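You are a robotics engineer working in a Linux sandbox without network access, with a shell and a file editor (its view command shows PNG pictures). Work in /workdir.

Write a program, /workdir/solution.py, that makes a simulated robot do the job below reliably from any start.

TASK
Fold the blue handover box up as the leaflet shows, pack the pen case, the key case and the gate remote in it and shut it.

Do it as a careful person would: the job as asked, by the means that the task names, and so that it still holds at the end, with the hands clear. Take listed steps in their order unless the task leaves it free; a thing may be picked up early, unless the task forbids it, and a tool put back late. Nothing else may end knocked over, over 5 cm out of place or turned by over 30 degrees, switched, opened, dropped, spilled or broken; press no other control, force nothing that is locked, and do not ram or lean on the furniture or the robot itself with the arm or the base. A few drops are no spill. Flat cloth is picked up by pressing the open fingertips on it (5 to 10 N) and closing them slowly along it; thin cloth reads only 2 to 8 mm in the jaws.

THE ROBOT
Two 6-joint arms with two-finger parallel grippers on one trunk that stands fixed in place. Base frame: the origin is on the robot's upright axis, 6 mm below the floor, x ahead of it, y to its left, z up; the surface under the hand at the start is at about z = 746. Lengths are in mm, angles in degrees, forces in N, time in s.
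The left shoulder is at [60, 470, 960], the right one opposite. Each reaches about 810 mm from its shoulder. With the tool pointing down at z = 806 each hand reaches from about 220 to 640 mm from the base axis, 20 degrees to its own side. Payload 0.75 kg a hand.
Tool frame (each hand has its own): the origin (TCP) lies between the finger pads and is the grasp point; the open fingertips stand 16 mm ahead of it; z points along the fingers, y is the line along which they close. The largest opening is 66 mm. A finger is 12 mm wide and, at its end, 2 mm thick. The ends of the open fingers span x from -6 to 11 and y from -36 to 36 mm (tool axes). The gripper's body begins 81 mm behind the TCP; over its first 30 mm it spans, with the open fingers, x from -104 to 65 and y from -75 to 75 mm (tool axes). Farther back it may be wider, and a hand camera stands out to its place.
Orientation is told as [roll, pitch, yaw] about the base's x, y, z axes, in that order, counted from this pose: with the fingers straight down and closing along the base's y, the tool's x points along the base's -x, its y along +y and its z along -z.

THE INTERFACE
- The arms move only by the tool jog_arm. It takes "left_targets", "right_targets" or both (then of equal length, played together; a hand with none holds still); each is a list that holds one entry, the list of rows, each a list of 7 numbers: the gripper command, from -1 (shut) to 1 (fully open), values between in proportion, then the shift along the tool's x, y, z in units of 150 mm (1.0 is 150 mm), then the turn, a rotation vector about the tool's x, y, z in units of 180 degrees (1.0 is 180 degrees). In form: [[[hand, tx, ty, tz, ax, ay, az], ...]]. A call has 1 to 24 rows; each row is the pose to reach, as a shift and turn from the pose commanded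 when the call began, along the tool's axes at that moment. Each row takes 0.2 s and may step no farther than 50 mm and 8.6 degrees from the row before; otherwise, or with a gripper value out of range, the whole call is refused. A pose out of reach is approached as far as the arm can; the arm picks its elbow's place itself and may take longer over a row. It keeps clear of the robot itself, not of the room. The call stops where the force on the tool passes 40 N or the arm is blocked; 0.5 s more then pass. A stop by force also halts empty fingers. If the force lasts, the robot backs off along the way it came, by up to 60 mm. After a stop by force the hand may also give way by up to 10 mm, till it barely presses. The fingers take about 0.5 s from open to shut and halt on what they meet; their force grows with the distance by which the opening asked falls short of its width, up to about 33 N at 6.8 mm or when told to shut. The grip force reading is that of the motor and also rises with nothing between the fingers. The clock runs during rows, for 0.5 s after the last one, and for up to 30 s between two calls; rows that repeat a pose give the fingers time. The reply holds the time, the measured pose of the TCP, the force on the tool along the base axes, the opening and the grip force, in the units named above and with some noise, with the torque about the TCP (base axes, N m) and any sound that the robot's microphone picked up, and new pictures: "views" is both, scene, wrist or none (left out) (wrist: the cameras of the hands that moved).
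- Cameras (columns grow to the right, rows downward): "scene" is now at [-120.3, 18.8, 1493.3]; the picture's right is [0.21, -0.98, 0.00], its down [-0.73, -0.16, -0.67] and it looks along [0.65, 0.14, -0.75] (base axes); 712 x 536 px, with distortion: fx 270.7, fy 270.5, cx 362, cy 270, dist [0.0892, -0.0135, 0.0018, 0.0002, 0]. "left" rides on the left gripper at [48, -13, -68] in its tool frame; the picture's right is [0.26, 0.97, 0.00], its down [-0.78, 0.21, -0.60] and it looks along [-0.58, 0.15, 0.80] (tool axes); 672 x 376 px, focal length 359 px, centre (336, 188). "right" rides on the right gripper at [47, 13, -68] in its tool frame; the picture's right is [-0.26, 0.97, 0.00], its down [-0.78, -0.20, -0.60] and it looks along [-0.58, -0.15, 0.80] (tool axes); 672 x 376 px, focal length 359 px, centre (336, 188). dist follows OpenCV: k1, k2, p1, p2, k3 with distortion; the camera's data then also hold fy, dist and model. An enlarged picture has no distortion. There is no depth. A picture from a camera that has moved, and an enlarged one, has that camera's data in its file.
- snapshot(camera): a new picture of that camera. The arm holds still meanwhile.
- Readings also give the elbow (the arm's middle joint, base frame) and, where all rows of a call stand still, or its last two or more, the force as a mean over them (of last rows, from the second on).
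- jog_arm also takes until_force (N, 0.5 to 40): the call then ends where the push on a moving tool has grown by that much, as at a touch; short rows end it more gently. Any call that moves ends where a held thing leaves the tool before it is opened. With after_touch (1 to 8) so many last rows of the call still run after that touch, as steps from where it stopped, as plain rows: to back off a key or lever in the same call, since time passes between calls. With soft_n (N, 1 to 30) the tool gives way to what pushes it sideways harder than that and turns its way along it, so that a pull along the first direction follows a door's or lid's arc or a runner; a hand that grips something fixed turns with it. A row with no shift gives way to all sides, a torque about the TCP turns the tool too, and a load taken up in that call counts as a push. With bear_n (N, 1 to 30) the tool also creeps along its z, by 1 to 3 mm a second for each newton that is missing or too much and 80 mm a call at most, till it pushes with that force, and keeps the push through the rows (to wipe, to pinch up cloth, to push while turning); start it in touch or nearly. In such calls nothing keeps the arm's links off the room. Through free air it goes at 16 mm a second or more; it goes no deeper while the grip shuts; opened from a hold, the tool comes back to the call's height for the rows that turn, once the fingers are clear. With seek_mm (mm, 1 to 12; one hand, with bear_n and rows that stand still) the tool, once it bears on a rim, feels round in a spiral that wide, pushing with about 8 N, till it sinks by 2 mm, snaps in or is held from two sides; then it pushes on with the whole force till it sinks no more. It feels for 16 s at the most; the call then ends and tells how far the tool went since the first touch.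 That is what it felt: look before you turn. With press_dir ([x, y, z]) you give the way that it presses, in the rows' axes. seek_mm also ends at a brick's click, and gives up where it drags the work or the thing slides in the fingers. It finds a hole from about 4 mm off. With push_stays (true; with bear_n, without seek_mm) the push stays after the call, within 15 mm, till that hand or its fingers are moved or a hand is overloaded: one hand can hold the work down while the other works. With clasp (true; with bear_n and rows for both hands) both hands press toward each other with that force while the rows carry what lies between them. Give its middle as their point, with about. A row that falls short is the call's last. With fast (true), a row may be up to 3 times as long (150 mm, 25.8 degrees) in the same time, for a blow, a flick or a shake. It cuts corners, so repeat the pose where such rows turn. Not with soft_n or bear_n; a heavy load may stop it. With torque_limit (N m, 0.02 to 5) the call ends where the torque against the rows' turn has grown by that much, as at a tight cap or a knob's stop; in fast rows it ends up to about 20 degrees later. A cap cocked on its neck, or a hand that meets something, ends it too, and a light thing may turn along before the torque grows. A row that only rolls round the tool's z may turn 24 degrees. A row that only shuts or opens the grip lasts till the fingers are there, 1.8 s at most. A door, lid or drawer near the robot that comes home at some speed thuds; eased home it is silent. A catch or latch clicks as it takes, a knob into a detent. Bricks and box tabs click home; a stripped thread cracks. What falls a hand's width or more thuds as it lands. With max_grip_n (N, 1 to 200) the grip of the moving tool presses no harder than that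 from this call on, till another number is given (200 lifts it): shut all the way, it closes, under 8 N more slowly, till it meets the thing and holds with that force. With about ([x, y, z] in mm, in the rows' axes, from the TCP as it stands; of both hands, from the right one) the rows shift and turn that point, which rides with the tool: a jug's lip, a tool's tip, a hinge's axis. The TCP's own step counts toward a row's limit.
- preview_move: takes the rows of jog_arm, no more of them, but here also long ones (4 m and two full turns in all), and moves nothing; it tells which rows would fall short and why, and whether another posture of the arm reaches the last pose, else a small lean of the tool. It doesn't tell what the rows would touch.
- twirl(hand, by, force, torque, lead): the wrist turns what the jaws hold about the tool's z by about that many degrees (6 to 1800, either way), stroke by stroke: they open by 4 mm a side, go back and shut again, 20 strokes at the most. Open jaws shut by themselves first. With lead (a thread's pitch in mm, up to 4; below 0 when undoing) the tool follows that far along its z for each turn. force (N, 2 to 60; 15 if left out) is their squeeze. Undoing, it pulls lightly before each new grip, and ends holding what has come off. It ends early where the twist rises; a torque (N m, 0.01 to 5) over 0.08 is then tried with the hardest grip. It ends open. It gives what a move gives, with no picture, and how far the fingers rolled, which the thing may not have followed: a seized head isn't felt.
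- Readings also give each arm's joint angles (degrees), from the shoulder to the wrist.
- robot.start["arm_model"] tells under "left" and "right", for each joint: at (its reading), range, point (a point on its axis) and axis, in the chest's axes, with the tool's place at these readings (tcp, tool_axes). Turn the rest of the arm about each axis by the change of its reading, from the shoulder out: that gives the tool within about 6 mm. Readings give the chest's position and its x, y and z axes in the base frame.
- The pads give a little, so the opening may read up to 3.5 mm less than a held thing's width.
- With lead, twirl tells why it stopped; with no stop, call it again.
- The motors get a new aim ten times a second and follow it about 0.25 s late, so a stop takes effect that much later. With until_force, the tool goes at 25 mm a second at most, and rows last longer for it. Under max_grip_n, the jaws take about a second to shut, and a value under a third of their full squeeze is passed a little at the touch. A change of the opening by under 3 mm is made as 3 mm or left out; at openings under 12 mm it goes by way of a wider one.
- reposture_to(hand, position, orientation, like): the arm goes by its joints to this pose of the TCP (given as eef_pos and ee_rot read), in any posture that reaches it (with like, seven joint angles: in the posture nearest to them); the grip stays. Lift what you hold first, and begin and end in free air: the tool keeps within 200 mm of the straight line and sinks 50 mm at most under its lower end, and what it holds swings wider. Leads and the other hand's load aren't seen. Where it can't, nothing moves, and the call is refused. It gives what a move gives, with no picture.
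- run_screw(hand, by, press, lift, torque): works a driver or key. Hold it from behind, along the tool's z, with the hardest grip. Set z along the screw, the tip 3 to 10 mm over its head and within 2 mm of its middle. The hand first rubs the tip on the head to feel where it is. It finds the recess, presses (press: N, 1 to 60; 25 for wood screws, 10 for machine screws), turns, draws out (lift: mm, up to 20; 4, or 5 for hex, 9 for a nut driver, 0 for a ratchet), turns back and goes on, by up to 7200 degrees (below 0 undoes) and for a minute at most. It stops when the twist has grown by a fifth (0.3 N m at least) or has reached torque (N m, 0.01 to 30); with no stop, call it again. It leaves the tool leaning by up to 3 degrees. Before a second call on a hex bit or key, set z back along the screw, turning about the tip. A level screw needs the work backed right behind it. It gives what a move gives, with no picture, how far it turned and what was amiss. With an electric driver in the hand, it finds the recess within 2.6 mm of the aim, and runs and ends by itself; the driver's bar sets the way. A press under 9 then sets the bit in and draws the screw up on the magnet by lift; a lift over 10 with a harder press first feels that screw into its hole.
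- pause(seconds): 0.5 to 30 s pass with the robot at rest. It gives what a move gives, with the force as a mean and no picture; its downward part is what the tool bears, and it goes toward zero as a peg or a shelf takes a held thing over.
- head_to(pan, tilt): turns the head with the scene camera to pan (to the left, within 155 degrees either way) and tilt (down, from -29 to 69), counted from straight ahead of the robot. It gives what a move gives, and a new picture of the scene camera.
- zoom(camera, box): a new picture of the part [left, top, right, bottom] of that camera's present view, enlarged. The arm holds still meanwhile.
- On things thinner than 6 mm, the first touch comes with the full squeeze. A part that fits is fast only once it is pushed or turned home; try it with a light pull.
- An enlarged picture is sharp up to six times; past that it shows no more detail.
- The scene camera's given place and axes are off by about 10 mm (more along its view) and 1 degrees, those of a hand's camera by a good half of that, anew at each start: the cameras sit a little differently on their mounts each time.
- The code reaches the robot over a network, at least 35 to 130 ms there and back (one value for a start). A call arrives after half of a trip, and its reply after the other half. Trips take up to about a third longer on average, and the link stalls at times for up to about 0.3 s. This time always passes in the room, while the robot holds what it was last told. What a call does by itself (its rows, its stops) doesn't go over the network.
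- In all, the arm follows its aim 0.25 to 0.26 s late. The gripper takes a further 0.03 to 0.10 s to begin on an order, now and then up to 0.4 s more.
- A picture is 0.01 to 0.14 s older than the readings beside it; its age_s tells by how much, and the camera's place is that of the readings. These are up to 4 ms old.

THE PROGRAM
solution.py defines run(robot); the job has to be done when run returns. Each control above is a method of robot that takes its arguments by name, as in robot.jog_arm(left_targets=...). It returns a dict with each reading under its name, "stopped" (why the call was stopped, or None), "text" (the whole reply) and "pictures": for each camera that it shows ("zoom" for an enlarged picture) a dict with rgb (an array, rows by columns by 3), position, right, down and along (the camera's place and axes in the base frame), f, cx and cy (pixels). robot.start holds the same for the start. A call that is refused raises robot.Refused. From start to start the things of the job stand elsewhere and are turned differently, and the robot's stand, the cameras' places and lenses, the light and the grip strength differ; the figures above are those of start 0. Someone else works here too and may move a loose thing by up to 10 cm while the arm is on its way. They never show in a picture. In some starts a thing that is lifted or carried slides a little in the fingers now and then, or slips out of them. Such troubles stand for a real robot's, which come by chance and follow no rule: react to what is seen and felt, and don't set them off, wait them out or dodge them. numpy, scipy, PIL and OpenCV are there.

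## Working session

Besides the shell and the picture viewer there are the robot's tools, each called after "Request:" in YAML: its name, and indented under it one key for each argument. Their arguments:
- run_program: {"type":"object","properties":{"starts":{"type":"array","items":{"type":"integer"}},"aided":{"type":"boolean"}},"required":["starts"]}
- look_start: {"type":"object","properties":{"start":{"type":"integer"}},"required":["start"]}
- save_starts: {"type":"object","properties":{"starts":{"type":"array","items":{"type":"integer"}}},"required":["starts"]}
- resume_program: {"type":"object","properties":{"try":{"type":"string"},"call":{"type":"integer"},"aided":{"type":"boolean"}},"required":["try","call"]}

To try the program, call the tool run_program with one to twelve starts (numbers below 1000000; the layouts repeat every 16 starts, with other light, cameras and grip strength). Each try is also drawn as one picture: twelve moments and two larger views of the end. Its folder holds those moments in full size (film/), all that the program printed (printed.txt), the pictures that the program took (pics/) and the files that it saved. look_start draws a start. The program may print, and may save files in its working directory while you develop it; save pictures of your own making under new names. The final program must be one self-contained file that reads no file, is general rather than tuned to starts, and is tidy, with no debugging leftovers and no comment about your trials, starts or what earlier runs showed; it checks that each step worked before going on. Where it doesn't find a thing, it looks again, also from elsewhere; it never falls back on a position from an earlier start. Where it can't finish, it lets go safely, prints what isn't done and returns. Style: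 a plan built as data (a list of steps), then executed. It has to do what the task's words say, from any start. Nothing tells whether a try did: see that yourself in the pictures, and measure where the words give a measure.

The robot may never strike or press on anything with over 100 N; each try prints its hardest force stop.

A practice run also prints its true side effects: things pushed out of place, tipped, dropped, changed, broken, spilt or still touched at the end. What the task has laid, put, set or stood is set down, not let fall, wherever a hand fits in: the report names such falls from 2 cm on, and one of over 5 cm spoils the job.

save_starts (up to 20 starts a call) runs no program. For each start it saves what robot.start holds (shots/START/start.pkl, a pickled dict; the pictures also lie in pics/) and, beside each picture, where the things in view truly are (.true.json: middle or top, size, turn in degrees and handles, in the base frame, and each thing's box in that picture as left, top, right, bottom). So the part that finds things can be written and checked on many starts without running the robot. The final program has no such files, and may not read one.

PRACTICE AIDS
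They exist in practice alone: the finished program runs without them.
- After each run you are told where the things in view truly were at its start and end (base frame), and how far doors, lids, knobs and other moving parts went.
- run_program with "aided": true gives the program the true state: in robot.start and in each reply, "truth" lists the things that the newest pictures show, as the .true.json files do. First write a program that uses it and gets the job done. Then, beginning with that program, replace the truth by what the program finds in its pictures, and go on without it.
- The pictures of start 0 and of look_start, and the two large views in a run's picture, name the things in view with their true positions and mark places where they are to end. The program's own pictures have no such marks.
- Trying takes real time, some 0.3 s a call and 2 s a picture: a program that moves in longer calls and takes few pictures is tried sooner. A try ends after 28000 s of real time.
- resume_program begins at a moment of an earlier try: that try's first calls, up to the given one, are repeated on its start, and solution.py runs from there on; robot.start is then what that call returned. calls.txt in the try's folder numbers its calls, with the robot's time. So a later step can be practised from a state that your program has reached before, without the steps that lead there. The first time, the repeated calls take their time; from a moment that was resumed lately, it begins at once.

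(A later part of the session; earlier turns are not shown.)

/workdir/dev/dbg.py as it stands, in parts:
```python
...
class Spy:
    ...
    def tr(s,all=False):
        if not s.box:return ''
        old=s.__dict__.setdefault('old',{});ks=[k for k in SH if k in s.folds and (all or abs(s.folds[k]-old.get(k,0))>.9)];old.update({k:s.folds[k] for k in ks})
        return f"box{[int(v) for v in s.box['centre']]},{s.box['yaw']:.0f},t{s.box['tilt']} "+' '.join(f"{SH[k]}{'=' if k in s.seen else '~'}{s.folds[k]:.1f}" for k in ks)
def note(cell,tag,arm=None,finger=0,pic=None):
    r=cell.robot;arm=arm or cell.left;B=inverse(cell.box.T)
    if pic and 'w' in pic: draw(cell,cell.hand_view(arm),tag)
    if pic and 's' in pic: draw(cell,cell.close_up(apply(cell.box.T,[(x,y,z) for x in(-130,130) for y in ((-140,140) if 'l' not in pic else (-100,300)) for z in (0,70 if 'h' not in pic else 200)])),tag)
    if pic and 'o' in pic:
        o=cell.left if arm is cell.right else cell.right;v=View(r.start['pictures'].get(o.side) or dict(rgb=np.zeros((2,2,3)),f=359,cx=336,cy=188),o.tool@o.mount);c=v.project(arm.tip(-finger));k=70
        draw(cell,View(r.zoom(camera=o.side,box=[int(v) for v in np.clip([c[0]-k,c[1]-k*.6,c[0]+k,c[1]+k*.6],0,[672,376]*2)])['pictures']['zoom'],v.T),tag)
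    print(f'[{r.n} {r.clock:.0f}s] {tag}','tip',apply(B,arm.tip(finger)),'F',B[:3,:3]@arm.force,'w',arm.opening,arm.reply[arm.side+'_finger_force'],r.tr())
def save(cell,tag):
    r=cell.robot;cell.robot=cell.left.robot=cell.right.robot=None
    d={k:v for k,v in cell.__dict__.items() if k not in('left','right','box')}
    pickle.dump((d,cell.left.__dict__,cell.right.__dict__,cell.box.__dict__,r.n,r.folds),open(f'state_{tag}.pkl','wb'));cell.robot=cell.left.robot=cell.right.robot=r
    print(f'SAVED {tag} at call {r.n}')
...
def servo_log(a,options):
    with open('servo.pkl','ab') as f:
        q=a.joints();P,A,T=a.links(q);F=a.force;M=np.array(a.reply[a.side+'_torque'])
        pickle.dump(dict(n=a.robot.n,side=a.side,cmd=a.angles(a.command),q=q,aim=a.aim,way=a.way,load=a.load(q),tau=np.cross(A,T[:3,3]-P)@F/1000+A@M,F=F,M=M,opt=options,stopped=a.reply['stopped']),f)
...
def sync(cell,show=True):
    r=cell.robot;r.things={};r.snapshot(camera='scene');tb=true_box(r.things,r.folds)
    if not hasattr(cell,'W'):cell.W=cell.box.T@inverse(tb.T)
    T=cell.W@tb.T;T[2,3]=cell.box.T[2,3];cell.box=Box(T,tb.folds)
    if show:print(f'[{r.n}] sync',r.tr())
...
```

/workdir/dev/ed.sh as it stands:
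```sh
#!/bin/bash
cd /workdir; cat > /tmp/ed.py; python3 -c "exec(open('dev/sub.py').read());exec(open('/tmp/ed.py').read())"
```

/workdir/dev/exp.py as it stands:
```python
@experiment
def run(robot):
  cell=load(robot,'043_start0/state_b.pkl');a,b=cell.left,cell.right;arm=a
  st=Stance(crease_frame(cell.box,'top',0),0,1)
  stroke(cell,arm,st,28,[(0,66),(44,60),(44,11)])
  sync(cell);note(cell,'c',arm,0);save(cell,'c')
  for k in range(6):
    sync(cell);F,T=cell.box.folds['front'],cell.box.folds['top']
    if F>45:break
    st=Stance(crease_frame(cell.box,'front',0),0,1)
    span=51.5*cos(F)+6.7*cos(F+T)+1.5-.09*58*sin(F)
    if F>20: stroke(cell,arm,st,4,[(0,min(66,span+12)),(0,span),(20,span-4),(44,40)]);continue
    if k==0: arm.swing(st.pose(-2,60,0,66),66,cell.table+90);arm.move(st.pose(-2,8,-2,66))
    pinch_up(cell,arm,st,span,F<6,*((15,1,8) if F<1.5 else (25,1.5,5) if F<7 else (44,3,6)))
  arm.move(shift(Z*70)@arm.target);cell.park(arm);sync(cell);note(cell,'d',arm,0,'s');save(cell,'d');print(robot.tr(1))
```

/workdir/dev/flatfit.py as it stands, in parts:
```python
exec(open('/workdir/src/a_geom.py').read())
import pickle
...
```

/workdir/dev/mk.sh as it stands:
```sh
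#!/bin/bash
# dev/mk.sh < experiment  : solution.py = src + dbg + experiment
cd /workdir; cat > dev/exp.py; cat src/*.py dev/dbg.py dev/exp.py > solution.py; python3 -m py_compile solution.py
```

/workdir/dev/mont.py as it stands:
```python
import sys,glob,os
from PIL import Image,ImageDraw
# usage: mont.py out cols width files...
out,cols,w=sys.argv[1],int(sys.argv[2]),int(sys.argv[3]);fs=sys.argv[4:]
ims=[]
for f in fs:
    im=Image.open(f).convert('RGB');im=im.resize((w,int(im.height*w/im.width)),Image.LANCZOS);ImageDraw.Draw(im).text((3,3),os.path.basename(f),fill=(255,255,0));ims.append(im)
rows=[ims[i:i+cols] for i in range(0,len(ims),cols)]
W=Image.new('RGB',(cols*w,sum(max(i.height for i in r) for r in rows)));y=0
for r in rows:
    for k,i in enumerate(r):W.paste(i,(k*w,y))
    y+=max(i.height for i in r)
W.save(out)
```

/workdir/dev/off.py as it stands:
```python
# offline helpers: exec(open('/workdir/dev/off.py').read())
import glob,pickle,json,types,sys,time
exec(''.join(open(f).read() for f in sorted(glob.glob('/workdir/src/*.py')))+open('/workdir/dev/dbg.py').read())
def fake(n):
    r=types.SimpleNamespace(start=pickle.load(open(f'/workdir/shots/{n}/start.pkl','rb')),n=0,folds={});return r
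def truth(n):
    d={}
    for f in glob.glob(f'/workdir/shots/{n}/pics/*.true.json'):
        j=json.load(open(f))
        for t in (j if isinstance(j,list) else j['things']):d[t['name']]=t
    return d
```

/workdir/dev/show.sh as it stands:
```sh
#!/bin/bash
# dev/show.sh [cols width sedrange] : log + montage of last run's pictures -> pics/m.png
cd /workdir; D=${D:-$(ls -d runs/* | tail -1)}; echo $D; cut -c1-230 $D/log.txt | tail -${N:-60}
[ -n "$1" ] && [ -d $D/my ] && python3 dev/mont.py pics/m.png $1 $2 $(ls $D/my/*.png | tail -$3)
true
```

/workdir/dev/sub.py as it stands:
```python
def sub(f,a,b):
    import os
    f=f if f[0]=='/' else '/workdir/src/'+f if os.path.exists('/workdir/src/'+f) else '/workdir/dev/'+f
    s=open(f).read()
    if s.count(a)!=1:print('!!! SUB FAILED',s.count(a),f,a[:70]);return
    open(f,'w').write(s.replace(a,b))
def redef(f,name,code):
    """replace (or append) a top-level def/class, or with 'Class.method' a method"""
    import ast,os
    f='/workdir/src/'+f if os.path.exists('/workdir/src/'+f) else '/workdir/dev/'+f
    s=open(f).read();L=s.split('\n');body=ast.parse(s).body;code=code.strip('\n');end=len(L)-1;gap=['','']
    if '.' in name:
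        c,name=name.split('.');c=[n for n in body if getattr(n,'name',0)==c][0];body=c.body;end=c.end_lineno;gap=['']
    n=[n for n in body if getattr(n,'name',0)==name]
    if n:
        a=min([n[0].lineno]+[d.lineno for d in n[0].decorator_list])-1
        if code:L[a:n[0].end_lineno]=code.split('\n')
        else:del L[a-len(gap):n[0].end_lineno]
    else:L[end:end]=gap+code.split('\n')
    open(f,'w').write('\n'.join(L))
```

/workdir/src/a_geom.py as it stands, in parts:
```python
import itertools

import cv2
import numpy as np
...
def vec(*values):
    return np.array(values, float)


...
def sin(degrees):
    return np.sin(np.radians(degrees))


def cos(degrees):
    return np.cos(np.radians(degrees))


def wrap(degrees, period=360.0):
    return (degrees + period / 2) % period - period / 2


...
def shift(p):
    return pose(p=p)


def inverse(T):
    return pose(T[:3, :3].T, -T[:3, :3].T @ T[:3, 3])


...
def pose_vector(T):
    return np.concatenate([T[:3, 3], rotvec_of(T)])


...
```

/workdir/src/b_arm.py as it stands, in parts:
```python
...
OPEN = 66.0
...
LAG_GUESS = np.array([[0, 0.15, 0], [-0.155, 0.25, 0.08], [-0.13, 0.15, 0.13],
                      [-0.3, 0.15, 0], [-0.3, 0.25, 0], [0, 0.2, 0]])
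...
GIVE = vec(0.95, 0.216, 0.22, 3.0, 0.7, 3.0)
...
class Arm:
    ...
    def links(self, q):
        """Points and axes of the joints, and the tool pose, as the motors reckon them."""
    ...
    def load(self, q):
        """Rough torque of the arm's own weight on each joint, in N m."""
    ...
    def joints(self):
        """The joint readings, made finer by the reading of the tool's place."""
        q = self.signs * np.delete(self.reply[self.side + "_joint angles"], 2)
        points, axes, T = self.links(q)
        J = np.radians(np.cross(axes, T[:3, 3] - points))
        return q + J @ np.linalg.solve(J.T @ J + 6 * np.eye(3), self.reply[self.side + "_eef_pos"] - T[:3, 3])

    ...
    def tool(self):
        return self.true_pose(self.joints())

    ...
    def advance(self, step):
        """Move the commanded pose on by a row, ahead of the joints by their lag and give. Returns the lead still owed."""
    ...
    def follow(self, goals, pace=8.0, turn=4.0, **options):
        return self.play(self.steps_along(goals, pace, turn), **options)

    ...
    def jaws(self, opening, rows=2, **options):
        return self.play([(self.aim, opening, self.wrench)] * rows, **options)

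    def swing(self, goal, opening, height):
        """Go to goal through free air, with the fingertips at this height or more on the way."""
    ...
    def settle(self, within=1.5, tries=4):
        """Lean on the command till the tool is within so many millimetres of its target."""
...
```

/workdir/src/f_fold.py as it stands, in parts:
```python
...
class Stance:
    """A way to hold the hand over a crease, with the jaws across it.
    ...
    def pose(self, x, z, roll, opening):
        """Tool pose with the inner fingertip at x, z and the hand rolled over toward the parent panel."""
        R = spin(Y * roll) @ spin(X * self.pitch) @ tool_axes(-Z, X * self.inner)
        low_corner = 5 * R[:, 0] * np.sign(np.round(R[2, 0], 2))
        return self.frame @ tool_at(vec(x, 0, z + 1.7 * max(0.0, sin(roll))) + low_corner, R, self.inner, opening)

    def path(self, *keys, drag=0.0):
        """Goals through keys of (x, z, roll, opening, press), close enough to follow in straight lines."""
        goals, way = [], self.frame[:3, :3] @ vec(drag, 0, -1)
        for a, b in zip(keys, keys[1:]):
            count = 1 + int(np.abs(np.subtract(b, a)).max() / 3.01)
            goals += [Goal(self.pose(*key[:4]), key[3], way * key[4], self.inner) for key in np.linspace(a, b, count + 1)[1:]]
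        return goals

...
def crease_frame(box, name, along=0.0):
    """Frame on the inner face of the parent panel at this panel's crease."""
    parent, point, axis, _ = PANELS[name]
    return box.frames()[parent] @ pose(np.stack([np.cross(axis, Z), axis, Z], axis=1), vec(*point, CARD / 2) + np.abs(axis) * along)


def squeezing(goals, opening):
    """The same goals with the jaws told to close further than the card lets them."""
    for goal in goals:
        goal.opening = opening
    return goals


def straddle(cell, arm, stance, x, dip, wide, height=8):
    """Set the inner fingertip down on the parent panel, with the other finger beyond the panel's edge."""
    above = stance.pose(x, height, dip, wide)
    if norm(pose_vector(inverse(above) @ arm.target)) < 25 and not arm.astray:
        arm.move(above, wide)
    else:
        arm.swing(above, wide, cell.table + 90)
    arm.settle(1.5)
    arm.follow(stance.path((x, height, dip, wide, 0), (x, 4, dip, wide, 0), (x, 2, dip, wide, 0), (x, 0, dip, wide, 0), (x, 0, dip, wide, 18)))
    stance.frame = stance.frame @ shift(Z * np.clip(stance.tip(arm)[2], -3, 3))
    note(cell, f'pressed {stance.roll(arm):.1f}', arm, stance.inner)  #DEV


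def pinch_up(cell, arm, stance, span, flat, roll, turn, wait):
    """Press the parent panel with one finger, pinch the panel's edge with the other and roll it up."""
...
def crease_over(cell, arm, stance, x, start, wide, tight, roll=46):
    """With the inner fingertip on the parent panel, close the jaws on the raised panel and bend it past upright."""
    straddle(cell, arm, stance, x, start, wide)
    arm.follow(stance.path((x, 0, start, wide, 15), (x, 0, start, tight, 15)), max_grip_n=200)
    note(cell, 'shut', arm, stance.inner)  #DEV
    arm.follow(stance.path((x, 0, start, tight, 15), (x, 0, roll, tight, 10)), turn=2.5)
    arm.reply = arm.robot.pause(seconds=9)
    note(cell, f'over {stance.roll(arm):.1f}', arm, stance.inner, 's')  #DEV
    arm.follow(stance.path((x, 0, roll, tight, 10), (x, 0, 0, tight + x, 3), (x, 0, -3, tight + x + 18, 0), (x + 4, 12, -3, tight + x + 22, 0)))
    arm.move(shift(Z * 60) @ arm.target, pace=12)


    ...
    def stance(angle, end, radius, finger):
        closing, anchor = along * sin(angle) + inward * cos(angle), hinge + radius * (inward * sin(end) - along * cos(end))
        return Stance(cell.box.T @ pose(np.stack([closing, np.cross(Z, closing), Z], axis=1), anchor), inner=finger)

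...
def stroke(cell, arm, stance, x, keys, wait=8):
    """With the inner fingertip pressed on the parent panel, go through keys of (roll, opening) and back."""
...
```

```bash
cd /workdir && bash dev/show.sh 3 500 3
```

```text
runs/044_start0
[347 886s] pressed 0.5 tip [  -2.4 -100.6    2.5] F [-1.4  2.  25.8] w 66.0 0.8 box[439, 301, 748],-3,t0 L=78.7 R=76.0 LF=80.2 RF=79.9 LB=76.3 RB=80.2 T=1.2 I=65.9
  TXT 350 stopped in row 9 (left hand): the held thing left the tool; the commanded pose is now the measured one
[352 906s] over 42.7 tip [  -4.5 -105.6    8.8] F [-4.3  0.1  4.8] w 11.6 0.7 box[439, 300, 748],-3,t0 T=3.8 I=145.8
[356] sync box[441, 302, 748],-3,t0 T=0.7 I=83.4
[356 916s] c tip [  -0.1 -136.6   73.8] F [ 0.7 -0.1 -2.5] w 65.3 0.0 box[441, 302, 748],-3,t0 
SAVED c at call 356
[357] sync box[441, 302, 748],-3,t0 
[363 926s] pressed -1.7 tip [ -0.4 -75.9   2.3] F [ 1.1  0.6 23.2] w 65.7 0.3 box[441, 302, 748],-3,t0 
[364 928s] pinched -1.5 tip [ -0.3 -76.1   2.3] F [ 3.6 -1.4 23.5] w 62.0 12.0 box[441, 302, 748],-3,t0 I=89.7
[366 941s] held 13.6 tip [ -1.3 -75.5   2.7] F [ 5.4 -8.1 20.4] w 58.7 5.7 box[442, 305, 748],-4,t0 F=15.1 T=3.3 I=96.9
[368] sync box[443, 306, 748],-4,t0 F=2.3 T=1.4 I=83.5
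[370 948s] pressed -1.3 tip [  2.9 -79.3   2.6] F [ 0.7  0.8 17.7] w 64.0 0.4 box[443, 306, 748],-4,t0 
[371 950s] pinched -1.4 tip [  2.9 -79.4   2.4] F [ 9.7 -4.1 19.6] w 58.4 7.9 box[443, 306, 748],-4,t0 I=86.9
[373 960s] held 22.9 tip [ -0.7 -73.5   2.9] F [ 1.8 -6.6 22. ] w 57.1 3.8 box[443, 312, 748],-6,t0 F=26.1 T=2.6 I=88.5
[375] sync box[444, 311, 748],-6,t0 F=11.7 T=1.4 I=83.6
[377 968s] pressed 0.1 tip [  1.4 -74.2   2.4] F [ 0.1  0.6 21.3] w 66.0 0.1 box[444, 311, 748],-6,t0 
[378 970s] pinched 0.4 tip [  1.1 -75.1   2.2] F [ 5.2 -1.  23.8] w 61.1 13.3 box[444, 310, 748],-6,t0 
[380 980s] held 41.3 tip [ -2.  -72.6   3.2] F [ 3.8 -6.4 23.9] w 54.8 2.9 box[446, 317, 748],-9,t0 F=53.6
[382] sync box[447, 316, 748],-8,t0 F=27.7
[385 994s] pressed 0.2 tip [  1.  -74.2   2.5] F [-2.9  2.5 19.6] w 63.0 0.3 box[447, 316, 748],-8,t0 
[389 1011s] over 41.8 tip [ -1.1 -75.3   3.2] F [ 3.8 -4.5 19.8] w 39.6 0.1 box[446, 317, 748],-9,t0 L=77.0 LF=88.3 RF=89.3 F=85.4 I=82.6
[392] sync box[446, 319, 748],-9,t0 LF=81.0 RF=80.7 F=48.3
[395] sync box[446, 319, 748],-9,t0 
[396 1025s] d tip [-170.1  200.2  298.1] F [4.  1.7 2.1] w 65.3 0.1 box[446, 319, 748],-9,t0 
SAVED d at call 396
box[446, 319, 748],-9,t0 L=77.0 R=75.9 LF=81.0 RF~80.7 LB=76.2 RB=80.1 F~48.3 T~1.1 I=82.6 B=-0.0 lid=0.0 flap=0.0 LW=0.1 RW=0.4
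```

View /workdir/pics/m.png

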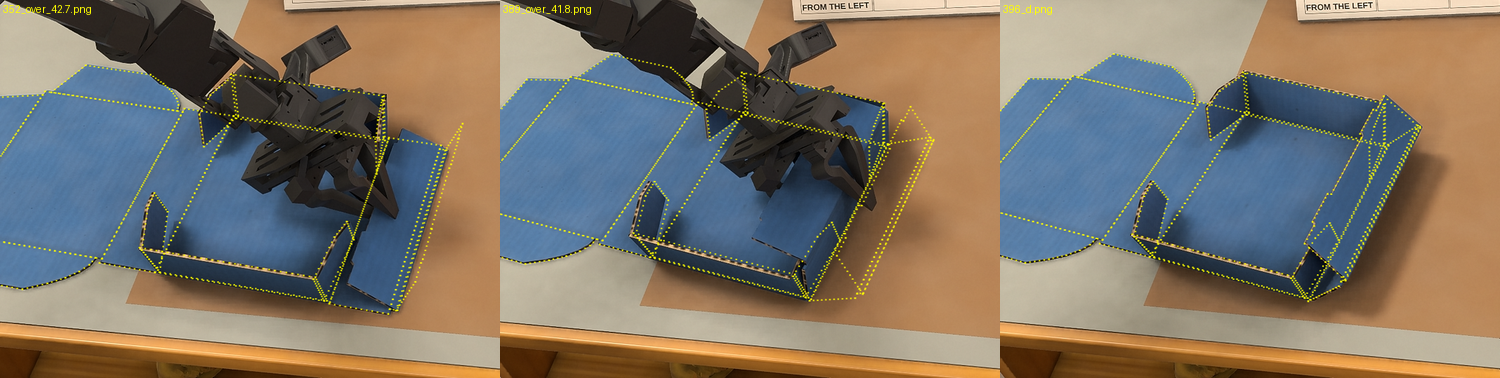

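```bash
cd /workdir
cat > /tmp/a.py <<'E'
exec(open('/workdir/dev/off.py').read())
def rd(p):
    L=[]
    with open(p,'rb') as f:
        while True:
            try:L.append(pickle.load(f))
            except EOFError:return L
D=[]
for r in ('037','038','039','040','043','044'):
    for d in rd(f'/workdir/runs/{r}_start0/servo.pkl')[2:]:
        if d['stopped']:break
        D.append(d)
np.set_printoptions(precision=3)
for j in range(6):
    A=np.array([[d['load'][j],-d['tau'][j],1] for d in D]);y=np.array([wrap(d['cmd'][j]-d['q'][j]) for d in D])
    c=np.linalg.lstsq(A,y,rcond=None)[0];r0=y-A[:,0]*LAG_GUESS[j,0]-A[:,1]*GIVE[j];print(j,len(D),c,y.std().round(2),(y-A@c).std().round(2),r0.mean().round(2),r0.std().round(2))
E
python3 /tmp/a.py
```

```text
0 180 [ 0.     0.801 -0.053] 0.58 0.27 -0.06 0.28
1 180 [-0.259  0.236  0.798] 1.43 0.58 0.14 0.6
2 180 [-0.144  0.23  -0.031] 0.85 0.25 -0.04 0.25
3 180 [-0.483  0.59   0.039] 0.44 0.26 -0.09 1.58
4 180 [ 1.364  0.056 -0.055] 0.42 0.35 0.02 0.91
5 180 [-16.299   4.788  -0.158] 0.62 0.39 -0.15 0.51
```

```bash
cd /workdir && bash dev/ed.sh <<'E'
redef('b_arm.py','Arm.play','''    def recover(self):
        """After a stop, reckon the commanded pose from the force on the tool."""
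        self.aim, self.astray = self.joints(), True
        self.way, self.trim, self.wrench = np.zeros((3, 6))
        points, axes, T = self.links(self.aim)
        effort = -np.cross(axes, T[:3, 3] - points) @ self.force / 1000 - axes @ self.reply[self.side + "_torque"]
        self.lead = (self.lag[:, 0] * self.load(self.aim) + GIVE * effort) * (1, 1, 1, 0, 0, 0)
        self.command = self.links(self.aim + self.lead)[2]

    def play(self, steps, **options):
        """Run steps. Returns False if the robot stopped short; card that merely leaves the jaws does not count."""
        steps = list(steps)
        while steps:
            rows, sent, origin = [], [], inverse(self.command)
            length = 24 if len(steps) > 32 or len(steps) < 23 else len(steps) - 9
            while steps and len(rows) < length:
                sent.append(steps[0])
                if self.advance(steps[0]) < 0.01 or len(steps) > 1:
                    steps.pop(0)
                move = pose_vector(origin @ self.command)
                rows.append([float(np.clip(2 * self.grip / OPEN - 1, -1, 1)), *(move[:3] / 150).tolist(), *(move[3:] / 180).tolist()])
            self.reply = self.robot.jog_arm(**{self.side + "_targets": [rows]}, **options)
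            servo_log(self, options)  #DEV
            if self.reply["stopped"] or "commanded pose" in self.reply["text"]:
                self.recover()
                slip = re.search(r"row (\\d+).*left the tool", self.reply["text"])
                if not slip:
                    return False
                steps = sent[min(int(slip[1]), len(sent)) - 1:] + steps
        return True
''')
sub('a_geom.py','import itertools\n','import itertools\nimport re\n')
sub('f_fold.py',"arm, stance.inner, 's')  #DEV\n    arm.follow(stance.path(*[","arm, stance.inner)  #DEV\n    arm.follow(stance.path(*[")
E
bash dev/mk.sh <<'E'
@experiment
def run(robot):
  cell=load(robot,'044_start0/state_c.pkl');a,b=cell.left,cell.right;arm=a
  st=Stance(crease_frame(cell.box,'top',0),0,1)
  stroke(cell,arm,st,47,[(0,66),(38,62),(36,28),(8,17)],10)
  sync(cell);note(cell,'c',arm,0,'s')
  for k in range(6):
    sync(cell);F,T=cell.box.folds['front'],cell.box.folds['top']
    if F>45:break
    st=Stance(crease_frame(cell.box,'front',0),0,1)
    span=51.5*cos(F)+6.7*cos(F+T)+1.5-.09*58*sin(F)
    if F>20: stroke(cell,arm,st,4,[(0,min(66,span+12)),(0,span),(20,span-4),(45,36)],10);continue
    if k==0: arm.swing(st.pose(2,60,0,66),66,cell.table+90);arm.move(st.pose(2,8,-2,66))
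    pinch_up(cell,arm,st,span,F<6,*((17,1,8) if F<1.5 else (25,1.5,5) if F<7 else (44,3,6)))
  arm.move(shift(Z*30)@arm.target);sync(cell);note(cell,'d',arm,0,'s');save(cell,'d');print(robot.tr(1))
E
```

```text
(no output)
```

Request:
resume_program:
  try: "044_start0"
  call: 356
  aided: true

```text
start 0: the program ran to its end; ended at 1080 s after 63 calls; force stops 0; side effects: none; picture: runs/045_start0/film.png
truly, at the start (base frame, mm): blue handover box middle [463.0, 194.0, 748.0], turned -6.0 degrees; pen case middle [538.0, -149.0, 761.0], turned -81.0 degrees; blue handover box inside top [464.0, 196.0, 749.0], turned -6.0 degrees; key case middle [408.0, -139.0, 761.0], turned -78.0 degrees; gate remote middle [477.0, -176.0, 760.0], turned -90.0 degrees; blue handover box left front ear middle [333.0, 103.0, 748.0], turned to -0.0 degrees (shut 90.0, open 0.0); blue handover box left side middle [344.0, 207.0, 748.0], turned to 0.0 degrees (shut 90.0, open 0.0); handover goods tray middle [475.0, -156.0, 751.0], turned -83.0 degrees; blue handover box front wall middle [452.0, 90.0, 748.0], turned to -0.0 degrees (shut 90.0, open 0.0); blue handover box wall top middle [449.0, 61.0, 748.0], turned to -0.0 degrees (shut 90.0, open 0.0); blue handover box left back ear middle [356.0, 311.0, 748.0], turned to 0.0 degrees (shut 90.0, open 0.0); blue handover box inner wall middle [446.0, 33.0, 748.0], turned to -0.0 degrees (shut 90.0, open 0.0); blue handover box back wall middle [475.0, 298.0, 748.0], turned to -0.0 degrees (shut 90.0, open 0.0); blue handover box right front ear middle [571.0, 77.0, 748.0], turned to -0.0 degrees (shut 90.0, open 0.0); blue handover box right side middle [582.0, 181.0, 748.0], turned to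 0.0 degrees (shut 90.0, open 0.0); blue handover box left lid wing middle [377.0, 412.0, 748.0], turned to 0.0 degrees (shut 90.0, open 0.0)
truly, at the end (base frame, mm): blue handover box middle [447.0, 315.0, 748.0], turned -8.0 degrees; blue handover box inside top [447.0, 316.0, 750.0], turned -8.0 degrees; gate remote middle [477.0, -176.0, 760.0], turned -90.0 degrees; blue handover box inner wall middle [433.0, 220.0, 810.0], turned to 77.0 degrees (shut 90.0, open 0.0); blue handover box wall top middle [431.0, 203.0, 791.0], turned to 10.5 degrees (shut 90.0, open 0.0); blue handover box front wall middle [433.0, 220.0, 768.0], turned to 50.6 degrees (shut 90.0, open 0.0); blue handover box right front ear middle [506.0, 225.0, 779.0], turned to 80.7 degrees (shut 90.0, open 0.0); blue handover box left front ear middle [366.0, 245.0, 779.0], turned to 81.0 degrees (shut 90.0, open 0.0); blue handover box right side middle [545.0, 300.0, 773.0], turned to 78.4 degrees (shut 90.0, open 0.0); blue handover box left side middle [349.0, 329.0, 773.0], turned to 78.4 degrees (shut 90.0, open 0.0); blue handover box right back ear middle [530.0, 384.0, 779.0], turned to 80.1 degrees (shut 90.0, open 0.0); blue handover box left back ear middle [388.0, 407.0, 779.0], turned to 76.3 degrees (shut 90.0, open 0.0); blue handover box back wall middle [462.0, 418.0, 748.0], turned to 0.0 degrees (shut 90.0, open 0.0); blue handover box lid middle [477.0, 517.0, 748.0], turned to -0.1 degrees (shut 90.0, open 0.0); blue handover box right lid wing middle [585.0, 504.0, 748.0], turned to 0.4 degrees (shut 90.0, open 0.0); blue handover box left lid wing middle [369.0, 536.0, 748.0], turned to 0.1 degrees (shut 90.0, open 0.0)
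truly, parts that move: blue handover box left front ear turns from 90 (shut) to 0 (open) degrees: -0 at the start, -0 to 103.1 on the way, 81 at the end; blue handover box left side turns from 90 (shut) to 0 (open) degrees: 0 at the start, 0 to 78.7 on the way, 78.4 at the end; blue handover box front wall turns from 90 (shut) to 0 (open) degrees: -0 at the start, -0 to 92.7 on the way, 50.6 at the end; blue handover box wall top turns from 90 (shut) to 0 (open) degrees: -0 at the start, -0 to 25.5 on the way, 10.5 at the end; blue handover box left back ear turns from 90 (shut) to 0 (open) degrees: 0 at the start, 0 to 76.3 on the way, 76.3 at the end; blue handover box inner wall turns from 90 (shut) to 0 (open) degrees: -0 at the start, -0 to 155 on the way, 77 at the end; blue handover box back wall turns from 90 (shut) to 0 (open) degrees: -0 at the start, -0.1 to -0 on the way, 0 at the end; blue handover box right front ear turns from 90 (shut) to 0 (open) degrees: -0 at the start, -0 to 106.5 on the way, 80.7 at the end
```

```bash
cd /workdir && bash dev/show.sh 3 500 3 | grep -v pressed
```

```text
runs/045_start0
[369 955s] over 7.7 tip [ -1.2 -83.4   2.8] F [-6.   1.4 16.5] w 17.2 0.8 box[441, 301, 748],-3,t0 T=25.5 I=154.4
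[373] sync box[441, 302, 748],-3,t0 L=77.5 T=12.3 I=92.4
[374 965s] c tip [   2.3 -118.7   74.6] F [ 0.8 -0.1 -3.1] w 64.7 0.0 box[441, 302, 748],-3,t0 
[375] sync box[441, 302, 748],-3,t0 
[381 976s] pinched -1.5 tip [ -0.1 -76.    2.4] F [ 3.2 -2.1 25. ] w 61.4 13.3 box[441, 302, 748],-3,t0 
[383 990s] held 15.1 tip [ -0.7 -74.5   2.6] F [ 4.2 -7.6 21.5] w 58.7 7.7 box[443, 305, 748],-5,t0 F=16.9 T=16.3 I=97.8
[385] sync box[443, 306, 748],-5,t0 F=3.6 T=11.6 I=92.4
[389 1000s] pinched -1.6 tip [  0.6 -76.3   2.2] F [ 2.7  0.2 25.8] w 60.7 12.5 box[444, 306, 748],-5,t0 
[391 1010s] held 22.7 tip [ -0.6 -75.5   2.8] F [ 3.6 -8.5 23.3] w 57.1 5.1 box[445, 309, 748],-6,t0 F=28.0 T=15.2 I=95.5
[393] sync box[445, 310, 748],-6,t0 F=10.3 T=12.3 I=92.6
[400 1023s] pinched 0.5 tip [  1.2 -77.    2.4] F [ 6.  -0.5 22.4] w 58.7 12.7 box[445, 310, 748],-6,t0 
[402 1033s] held 41.3 tip [ -1.3 -74.5   3.2] F [ 5.6 -6.7 24.9] w 54.8 3.0 box[447, 314, 748],-9,t0 F=52.0
[404] sync box[447, 313, 748],-8,t0 F=26.0
[412 1069s] over 43.1 tip [ -0.4 -76.8   3.3] F [ 3.8 -3.9 20.3] w 34.3 0.1 box[447, 312, 748],-8,t0 L=78.5 R=78.4 LF=102.9 RF=106.2 F=92.7 I=77.1
[415] sync box[447, 315, 748],-8,t0 LF=81.0 RF=80.7 F=50.6 T=10.5
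[417] sync box[447, 315, 748],-8,t0 
[418 1078s] d tip [   1.6 -109.   101. ] F [ 2.1 -1.2 -3. ] w 63.4 0.2 box[447, 315, 748],-8,t0 
SAVED d at call 418
box[447, 315, 748],-8,t0 L=78.4 R=78.4 LF=81.0 RF=80.7 LB=76.3 RB=80.1 F=50.6 T=10.5 I=77.0 B=0.0 lid=-0.1 flap~0.0 LW~0.1 RW~0.4
```

```bash
cd /workdir
bash dev/mk.sh <<'E'
def corner(F,T):
  return vec(-51.5*cos(F)-6.7*cos(F+T),51.5*sin(F)+6.7*sin(F+T)-1.5)
@experiment
def run(robot):
  cell=load(robot,'045_start0/state_d.pkl');a,b=cell.left,cell.right;arm=a;robot.tr()
  f=cell.box.folds;F,T,I=f['front'],f['top'],f['inner'];B=F+T+I-180
  st=Stance(crease_frame(cell.box,'front',0),0,1)
  def key(F,B,w,h=17):
    r=B+15;return (*(corner(F,T)+24*vec(cos(B),-sin(B))-h*vec(sin(r),cos(r))+w/2*vec(cos(r),-sin(r))),r,w,0)
  arm.swing(st.pose(*key(F,B,66,-15)[:4]),66,cell.table+100);arm.settle(2)
  arm.follow(st.path(key(F,B,66,-15),key(F,B,66)));arm.jaws(35,4,max_grip_n=10);note(cell,'pinch',arm,1)
  w=arm.opening
  arm.follow(squeezing(st.path(key(F,B,w),key(F+10,B/2+5,w),key(72,12,w)),35));note(cell,'turned',arm,1,'s')
  arm.follow(squeezing(st.path(key(72,12,w),key(55,-20,w)),35))
  arm.follow(st.path(key(55,-20,w),key(55,-20,66),key(55,-20,66,-25)),max_grip_n=200)
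  sync(cell);save(cell,'e');print(robot.tr(1))
  f=cell.box.folds;F,T,I=f['front'],f['top'],f['inner'];B=F+T+I-180
  st=Stance(crease_frame(cell.box,'front',0),0,1)
  def key(F,T,B,r,extra=0,up=0):
    C=corner(F,T);P=C+39*vec(cos(B),-sin(B))+1.5*vec(sin(B),cos(B));c,u=vec(cos(r),-sin(r)),vec(sin(r),cos(r))
    return (P[0],P[1]+up,r,(P-C)@c+1.5+6.7*max(0,-cos(F+T))-.09*max(0,(C-P)@u)+extra,3*(up==0))
  K=[key(F,T,B,-15,14,12),key(F,T,B,-15,14),key(60,15,0,-15,6),key(74,18,25,-10),key(85,22,50,3),key(90,35,70,5),key(90,65,90,4,-3)]
  arm.swing(st.pose(*K[0][:4]),K[0][3],cell.table+100);arm.settle(1.5)
  for k0,k1 in zip(K,K[1:]):
    arm.follow(st.path(k0,k1));note(cell,f'k{np.round(k1[:4])}',arm,1,'s' if k1[3]<40 else None)
  arm.jaws(0,4);note(cell,'clamp',arm,1);save(cell,'f')
  arm.reply=robot.pause(seconds=5)
  arm.jaws(25,4);note(cell,'open',arm,1,'s');print(robot.tr(1))
E
```

```text
(no output)
```

Request:
resume_program:
  try: "045_start0"
  call: 418
  aided: true

```text
start 0: the program ran to its end; ended at 1130 s after 31 calls; force stops 2, the hardest at 53 N; side effects: keybox inner is still touched; picture: runs/046_start0/film.png
truly, at the start (base frame, mm): blue handover box middle [463.0, 194.0, 748.0], turned -6.0 degrees; pen case middle [538.0, -149.0, 761.0], turned -81.0 degrees; blue handover box inside top [464.0, 196.0, 749.0], turned -6.0 degrees; key case middle [408.0, -139.0, 761.0], turned -78.0 degrees; gate remote middle [477.0, -176.0, 760.0], turned -90.0 degrees; blue handover box left front ear middle [333.0, 103.0, 748.0], turned to -0.0 degrees (shut 90.0, open 0.0); blue handover box left side middle [344.0, 207.0, 748.0], turned to 0.0 degrees (shut 90.0, open 0.0); handover goods tray middle [475.0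, -156.0, 751.0], turned -83.0 degrees; blue handover box front wall middle [452.0, 90.0, 748.0], turned to -0.0 degrees (shut 90.0, open 0.0); blue handover box wall top middle [449.0, 61.0, 748.0], turned to -0.0 degrees (shut 90.0, open 0.0); blue handover box left back ear middle [356.0, 311.0, 748.0], turned to 0.0 degrees (shut 90.0, open 0.0); blue handover box inner wall middle [446.0, 33.0, 748.0], turned to -0.0 degrees (shut 90.0, open 0.0); blue handover box back wall middle [475.0, 298.0, 748.0], turned to -0.0 degrees (shut 90.0, open 0.0); blue handover box right front ear middle [571.0, 77.0, 748.0], turned to -0.0 degrees (shut 90.0, open 0.0); blue handover box right side middle [582.0, 181.0, 748.0], turned to 0.0 degrees (shut 90.0, open 0.0); blue handover box left lid wing middle [377.0, 412.0, 748.0], turned to 0.0 degrees (shut 90.0, open 0.0)
truly, at the end (base frame, mm): blue handover box middle [459.0, 329.0, 748.0], turned -8.0 degrees; blue handover box inside top [459.0, 330.0, 749.0], turned -8.0 degrees; gate remote middle [477.0, -176.0, 760.0], turned -90.0 degrees; blue handover box inner wall middle [447.0, 249.0, 799.0], turned to 106.6 degrees (shut 90.0, open 0.0); blue handover box wall top middle [443.0, 225.0, 796.0], turned to 13.6 degrees (shut 90.0, open 0.0); blue handover box front wall middle [445.0, 238.0, 770.0], turned to 61.1 degrees (shut 90.0, open 0.0); blue handover box right front ear middle [512.0, 246.0, 773.0], turned to 92.9 degrees (shut 90.0, open 0.0); blue handover box left front ear middle [384.0, 265.0, 773.0], turned to 93.3 degrees (shut 90.0, open 0.0); blue handover box right side middle [552.0, 315.0, 774.0], turned to 90.1 degrees (shut 90.0, open 0.0); blue handover box left side middle [366.0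, 342.0, 774.0], turned to 90.1 degrees (shut 90.0, open 0.0); blue handover box right back ear middle [535.0, 399.0, 773.0], turned to 80.1 degrees (shut 90.0, open 0.0); blue handover box left back ear middle [405.0, 420.0, 773.0], turned to 76.2 degrees (shut 90.0, open 0.0); blue handover box back wall middle [474.0, 432.0, 748.0], turned to 0.0 degrees (shut 90.0, open 0.0); blue handover box lid middle [488.0, 531.0, 748.0], turned to -0.0 degrees (shut 90.0, open 0.0); blue handover box right lid wing middle [597.0, 518.0, 748.0], turned to 0.3 degrees (shut 90.0, open 0.0); blue handover box left lid wing middle [381.0, 550.0, 748.0], turned to 0.1 degrees (shut 90.0, open 0.0)
truly, parts that move: blue handover box left front ear turns from 90 (shut) to 0 (open) degrees: -0 at the start, -0 to 103.1 on the way, 93.3 at the end; blue handover box left side turns from 90 (shut) to 0 (open) degrees: 0 at the start, 0 to 90.1 on the way, 90.1 at the end; blue handover box front wall turns from 90 (shut) to 0 (open) degrees: -0 at the start, -0 to 92.7 on the way, 61.1 at the end; blue handover box wall top turns from 90 (shut) to 0 (open) degrees: -0 at the start, -0 to 25.5 on the way, 13.6 at the end; blue handover box left back ear turns from 90 (shut) to 0 (open) degrees: 0 at the start, 0 to 76.3 on the way, 76.2 at the end; blue handover box inner wall turns from 90 (shut) to 0 (open) degrees: -0 at the start, -0 to 155 on the way, 106.6 at the end; blue handover box back wall turns from 90 (shut) to 0 (open) degrees: -0 at the start, -0.1 to -0 on the way, 0 at the end; blue handover box right front ear turns from 90 (shut) to 0 (open) degrees: -0 at the start, -0 to 106.5 on the way, 92.9 at the end
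```

```bash
cd /workdir && bash dev/show.sh 3 480 6 | grep -v pressed
```

```text
runs/046_start0
[421 1086s] pinch tip [  0.4 -69.4  55.9] F [-0.5 -0.9  0.8] w 46.2 8.8 box[447, 315, 748],-8,t0 I=78.1
  TXT 422 stopped in row 18 (left hand): the held thing left the tool; the commanded pose is now the measured one
[424 1091s] turned tip [ -0.3 -65.2  27.4] F [ 0.8 -0.1  1.3] w 35.0 0.2 box[451, 334, 748],-9,t0 F=52.3 I=90.1
[427] sync box[450, 329, 748],-9,t0 F=44.6 I=77.8
SAVED e at call 427
box[450, 329, 748],-9,t0 L=78.4 R=78.4 LF=81.0 RF=80.6 LB=76.3 RB=80.1 F=44.6 T=10.2 I=77.8 B=-0.0 lid=0.0 flap~0.0 LW~0.1 RW~0.4
[435 1109s] k[-15.  70. -15.  48.] tip [ -1.  -93.9  72.4] F [ 0.6 -0.4  2.3] w 47.5 0.0 box[450, 329, 748],-9,t0 I=79.0
[436 1112s] k[ 12.  51. -15.  45.] tip [ -1.4 -75.   61. ] F [ 2.2 -3.8  6.4] w 44.6 0.3 box[450, 329, 748],-9,t0 LF=87.8 RF=87.6 F=54.6 T=11.5 I=97.3
[438 1113s] k[ 22.  40. -10.  33.] tip [  0.4 -67.7  59.4] F [-4.  -2.1 18.5] w 33.0 1.6 box[451, 329, 748],-9,t0 L=80.0 R=80.0 LF=98.2 RF=98.0 F=61.3
[440 1115s] k[24. 27.  3. 29.] tip [  3.9 -68.2  52.5] F [-4.3 -1.9 24.2] w 29.7 0.3 box[454, 329, 748],-9,t0 L=90.1 R=90.1 LF=97.3 RF=96.4 F=59.4 T=13.9 I=106.7
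  TXT 441 stopped in row 3 (left hand): the force on the tool passed its limit at 48 N (the readings are from after the stop); the commanded pose is now the measured one
[442 1117s] k[19. 19.  5. 20.] tip [  7.6 -70.   53. ] F [-2.6  0.5  2.8] w 20.5 0.1 box[457, 327, 748],-8,t0 LF=95.9 RF=94.8
  TXT 443 stopped in row 5 (left hand): the force on the tool passed its limit at 53 N (the readings are from after the stop); the commanded pose is now the measured one
[444 1118s] k[ 8. 14.  4.  5.] tip [  8.2 -70.4  53. ] F [-2.4  1.6  3.1] w 17.2 0.1 box[458, 327, 748],-8,t0 LF=93.9 RF=92.4
[445 1120s] clamp tip [  8.9 -77.8  54.2] F [ 0.5 -0.5  0.9] w 0.0 24.3 box[457, 321, 748],-8,t0 LF=87.9 RF=87.4 F=55.5
SAVED f at call 445
[448 1127s] open tip [  8.9 -65.6  52.9] F [-1.7  0.   2.4] w 24.8 0.1 box[459, 329, 748],-8,t0 LF=93.3 RF=92.9 F=61.0
box[459, 329, 748],-8,t0 L=90.1 R=90.1 LF=93.3 RF=92.9 LB=76.2 RB=80.1 F=61.0 T=13.6 I=106.6 B=0.0 lid=-0.0 flap~0.0 LW~0.1 RW~0.4
```

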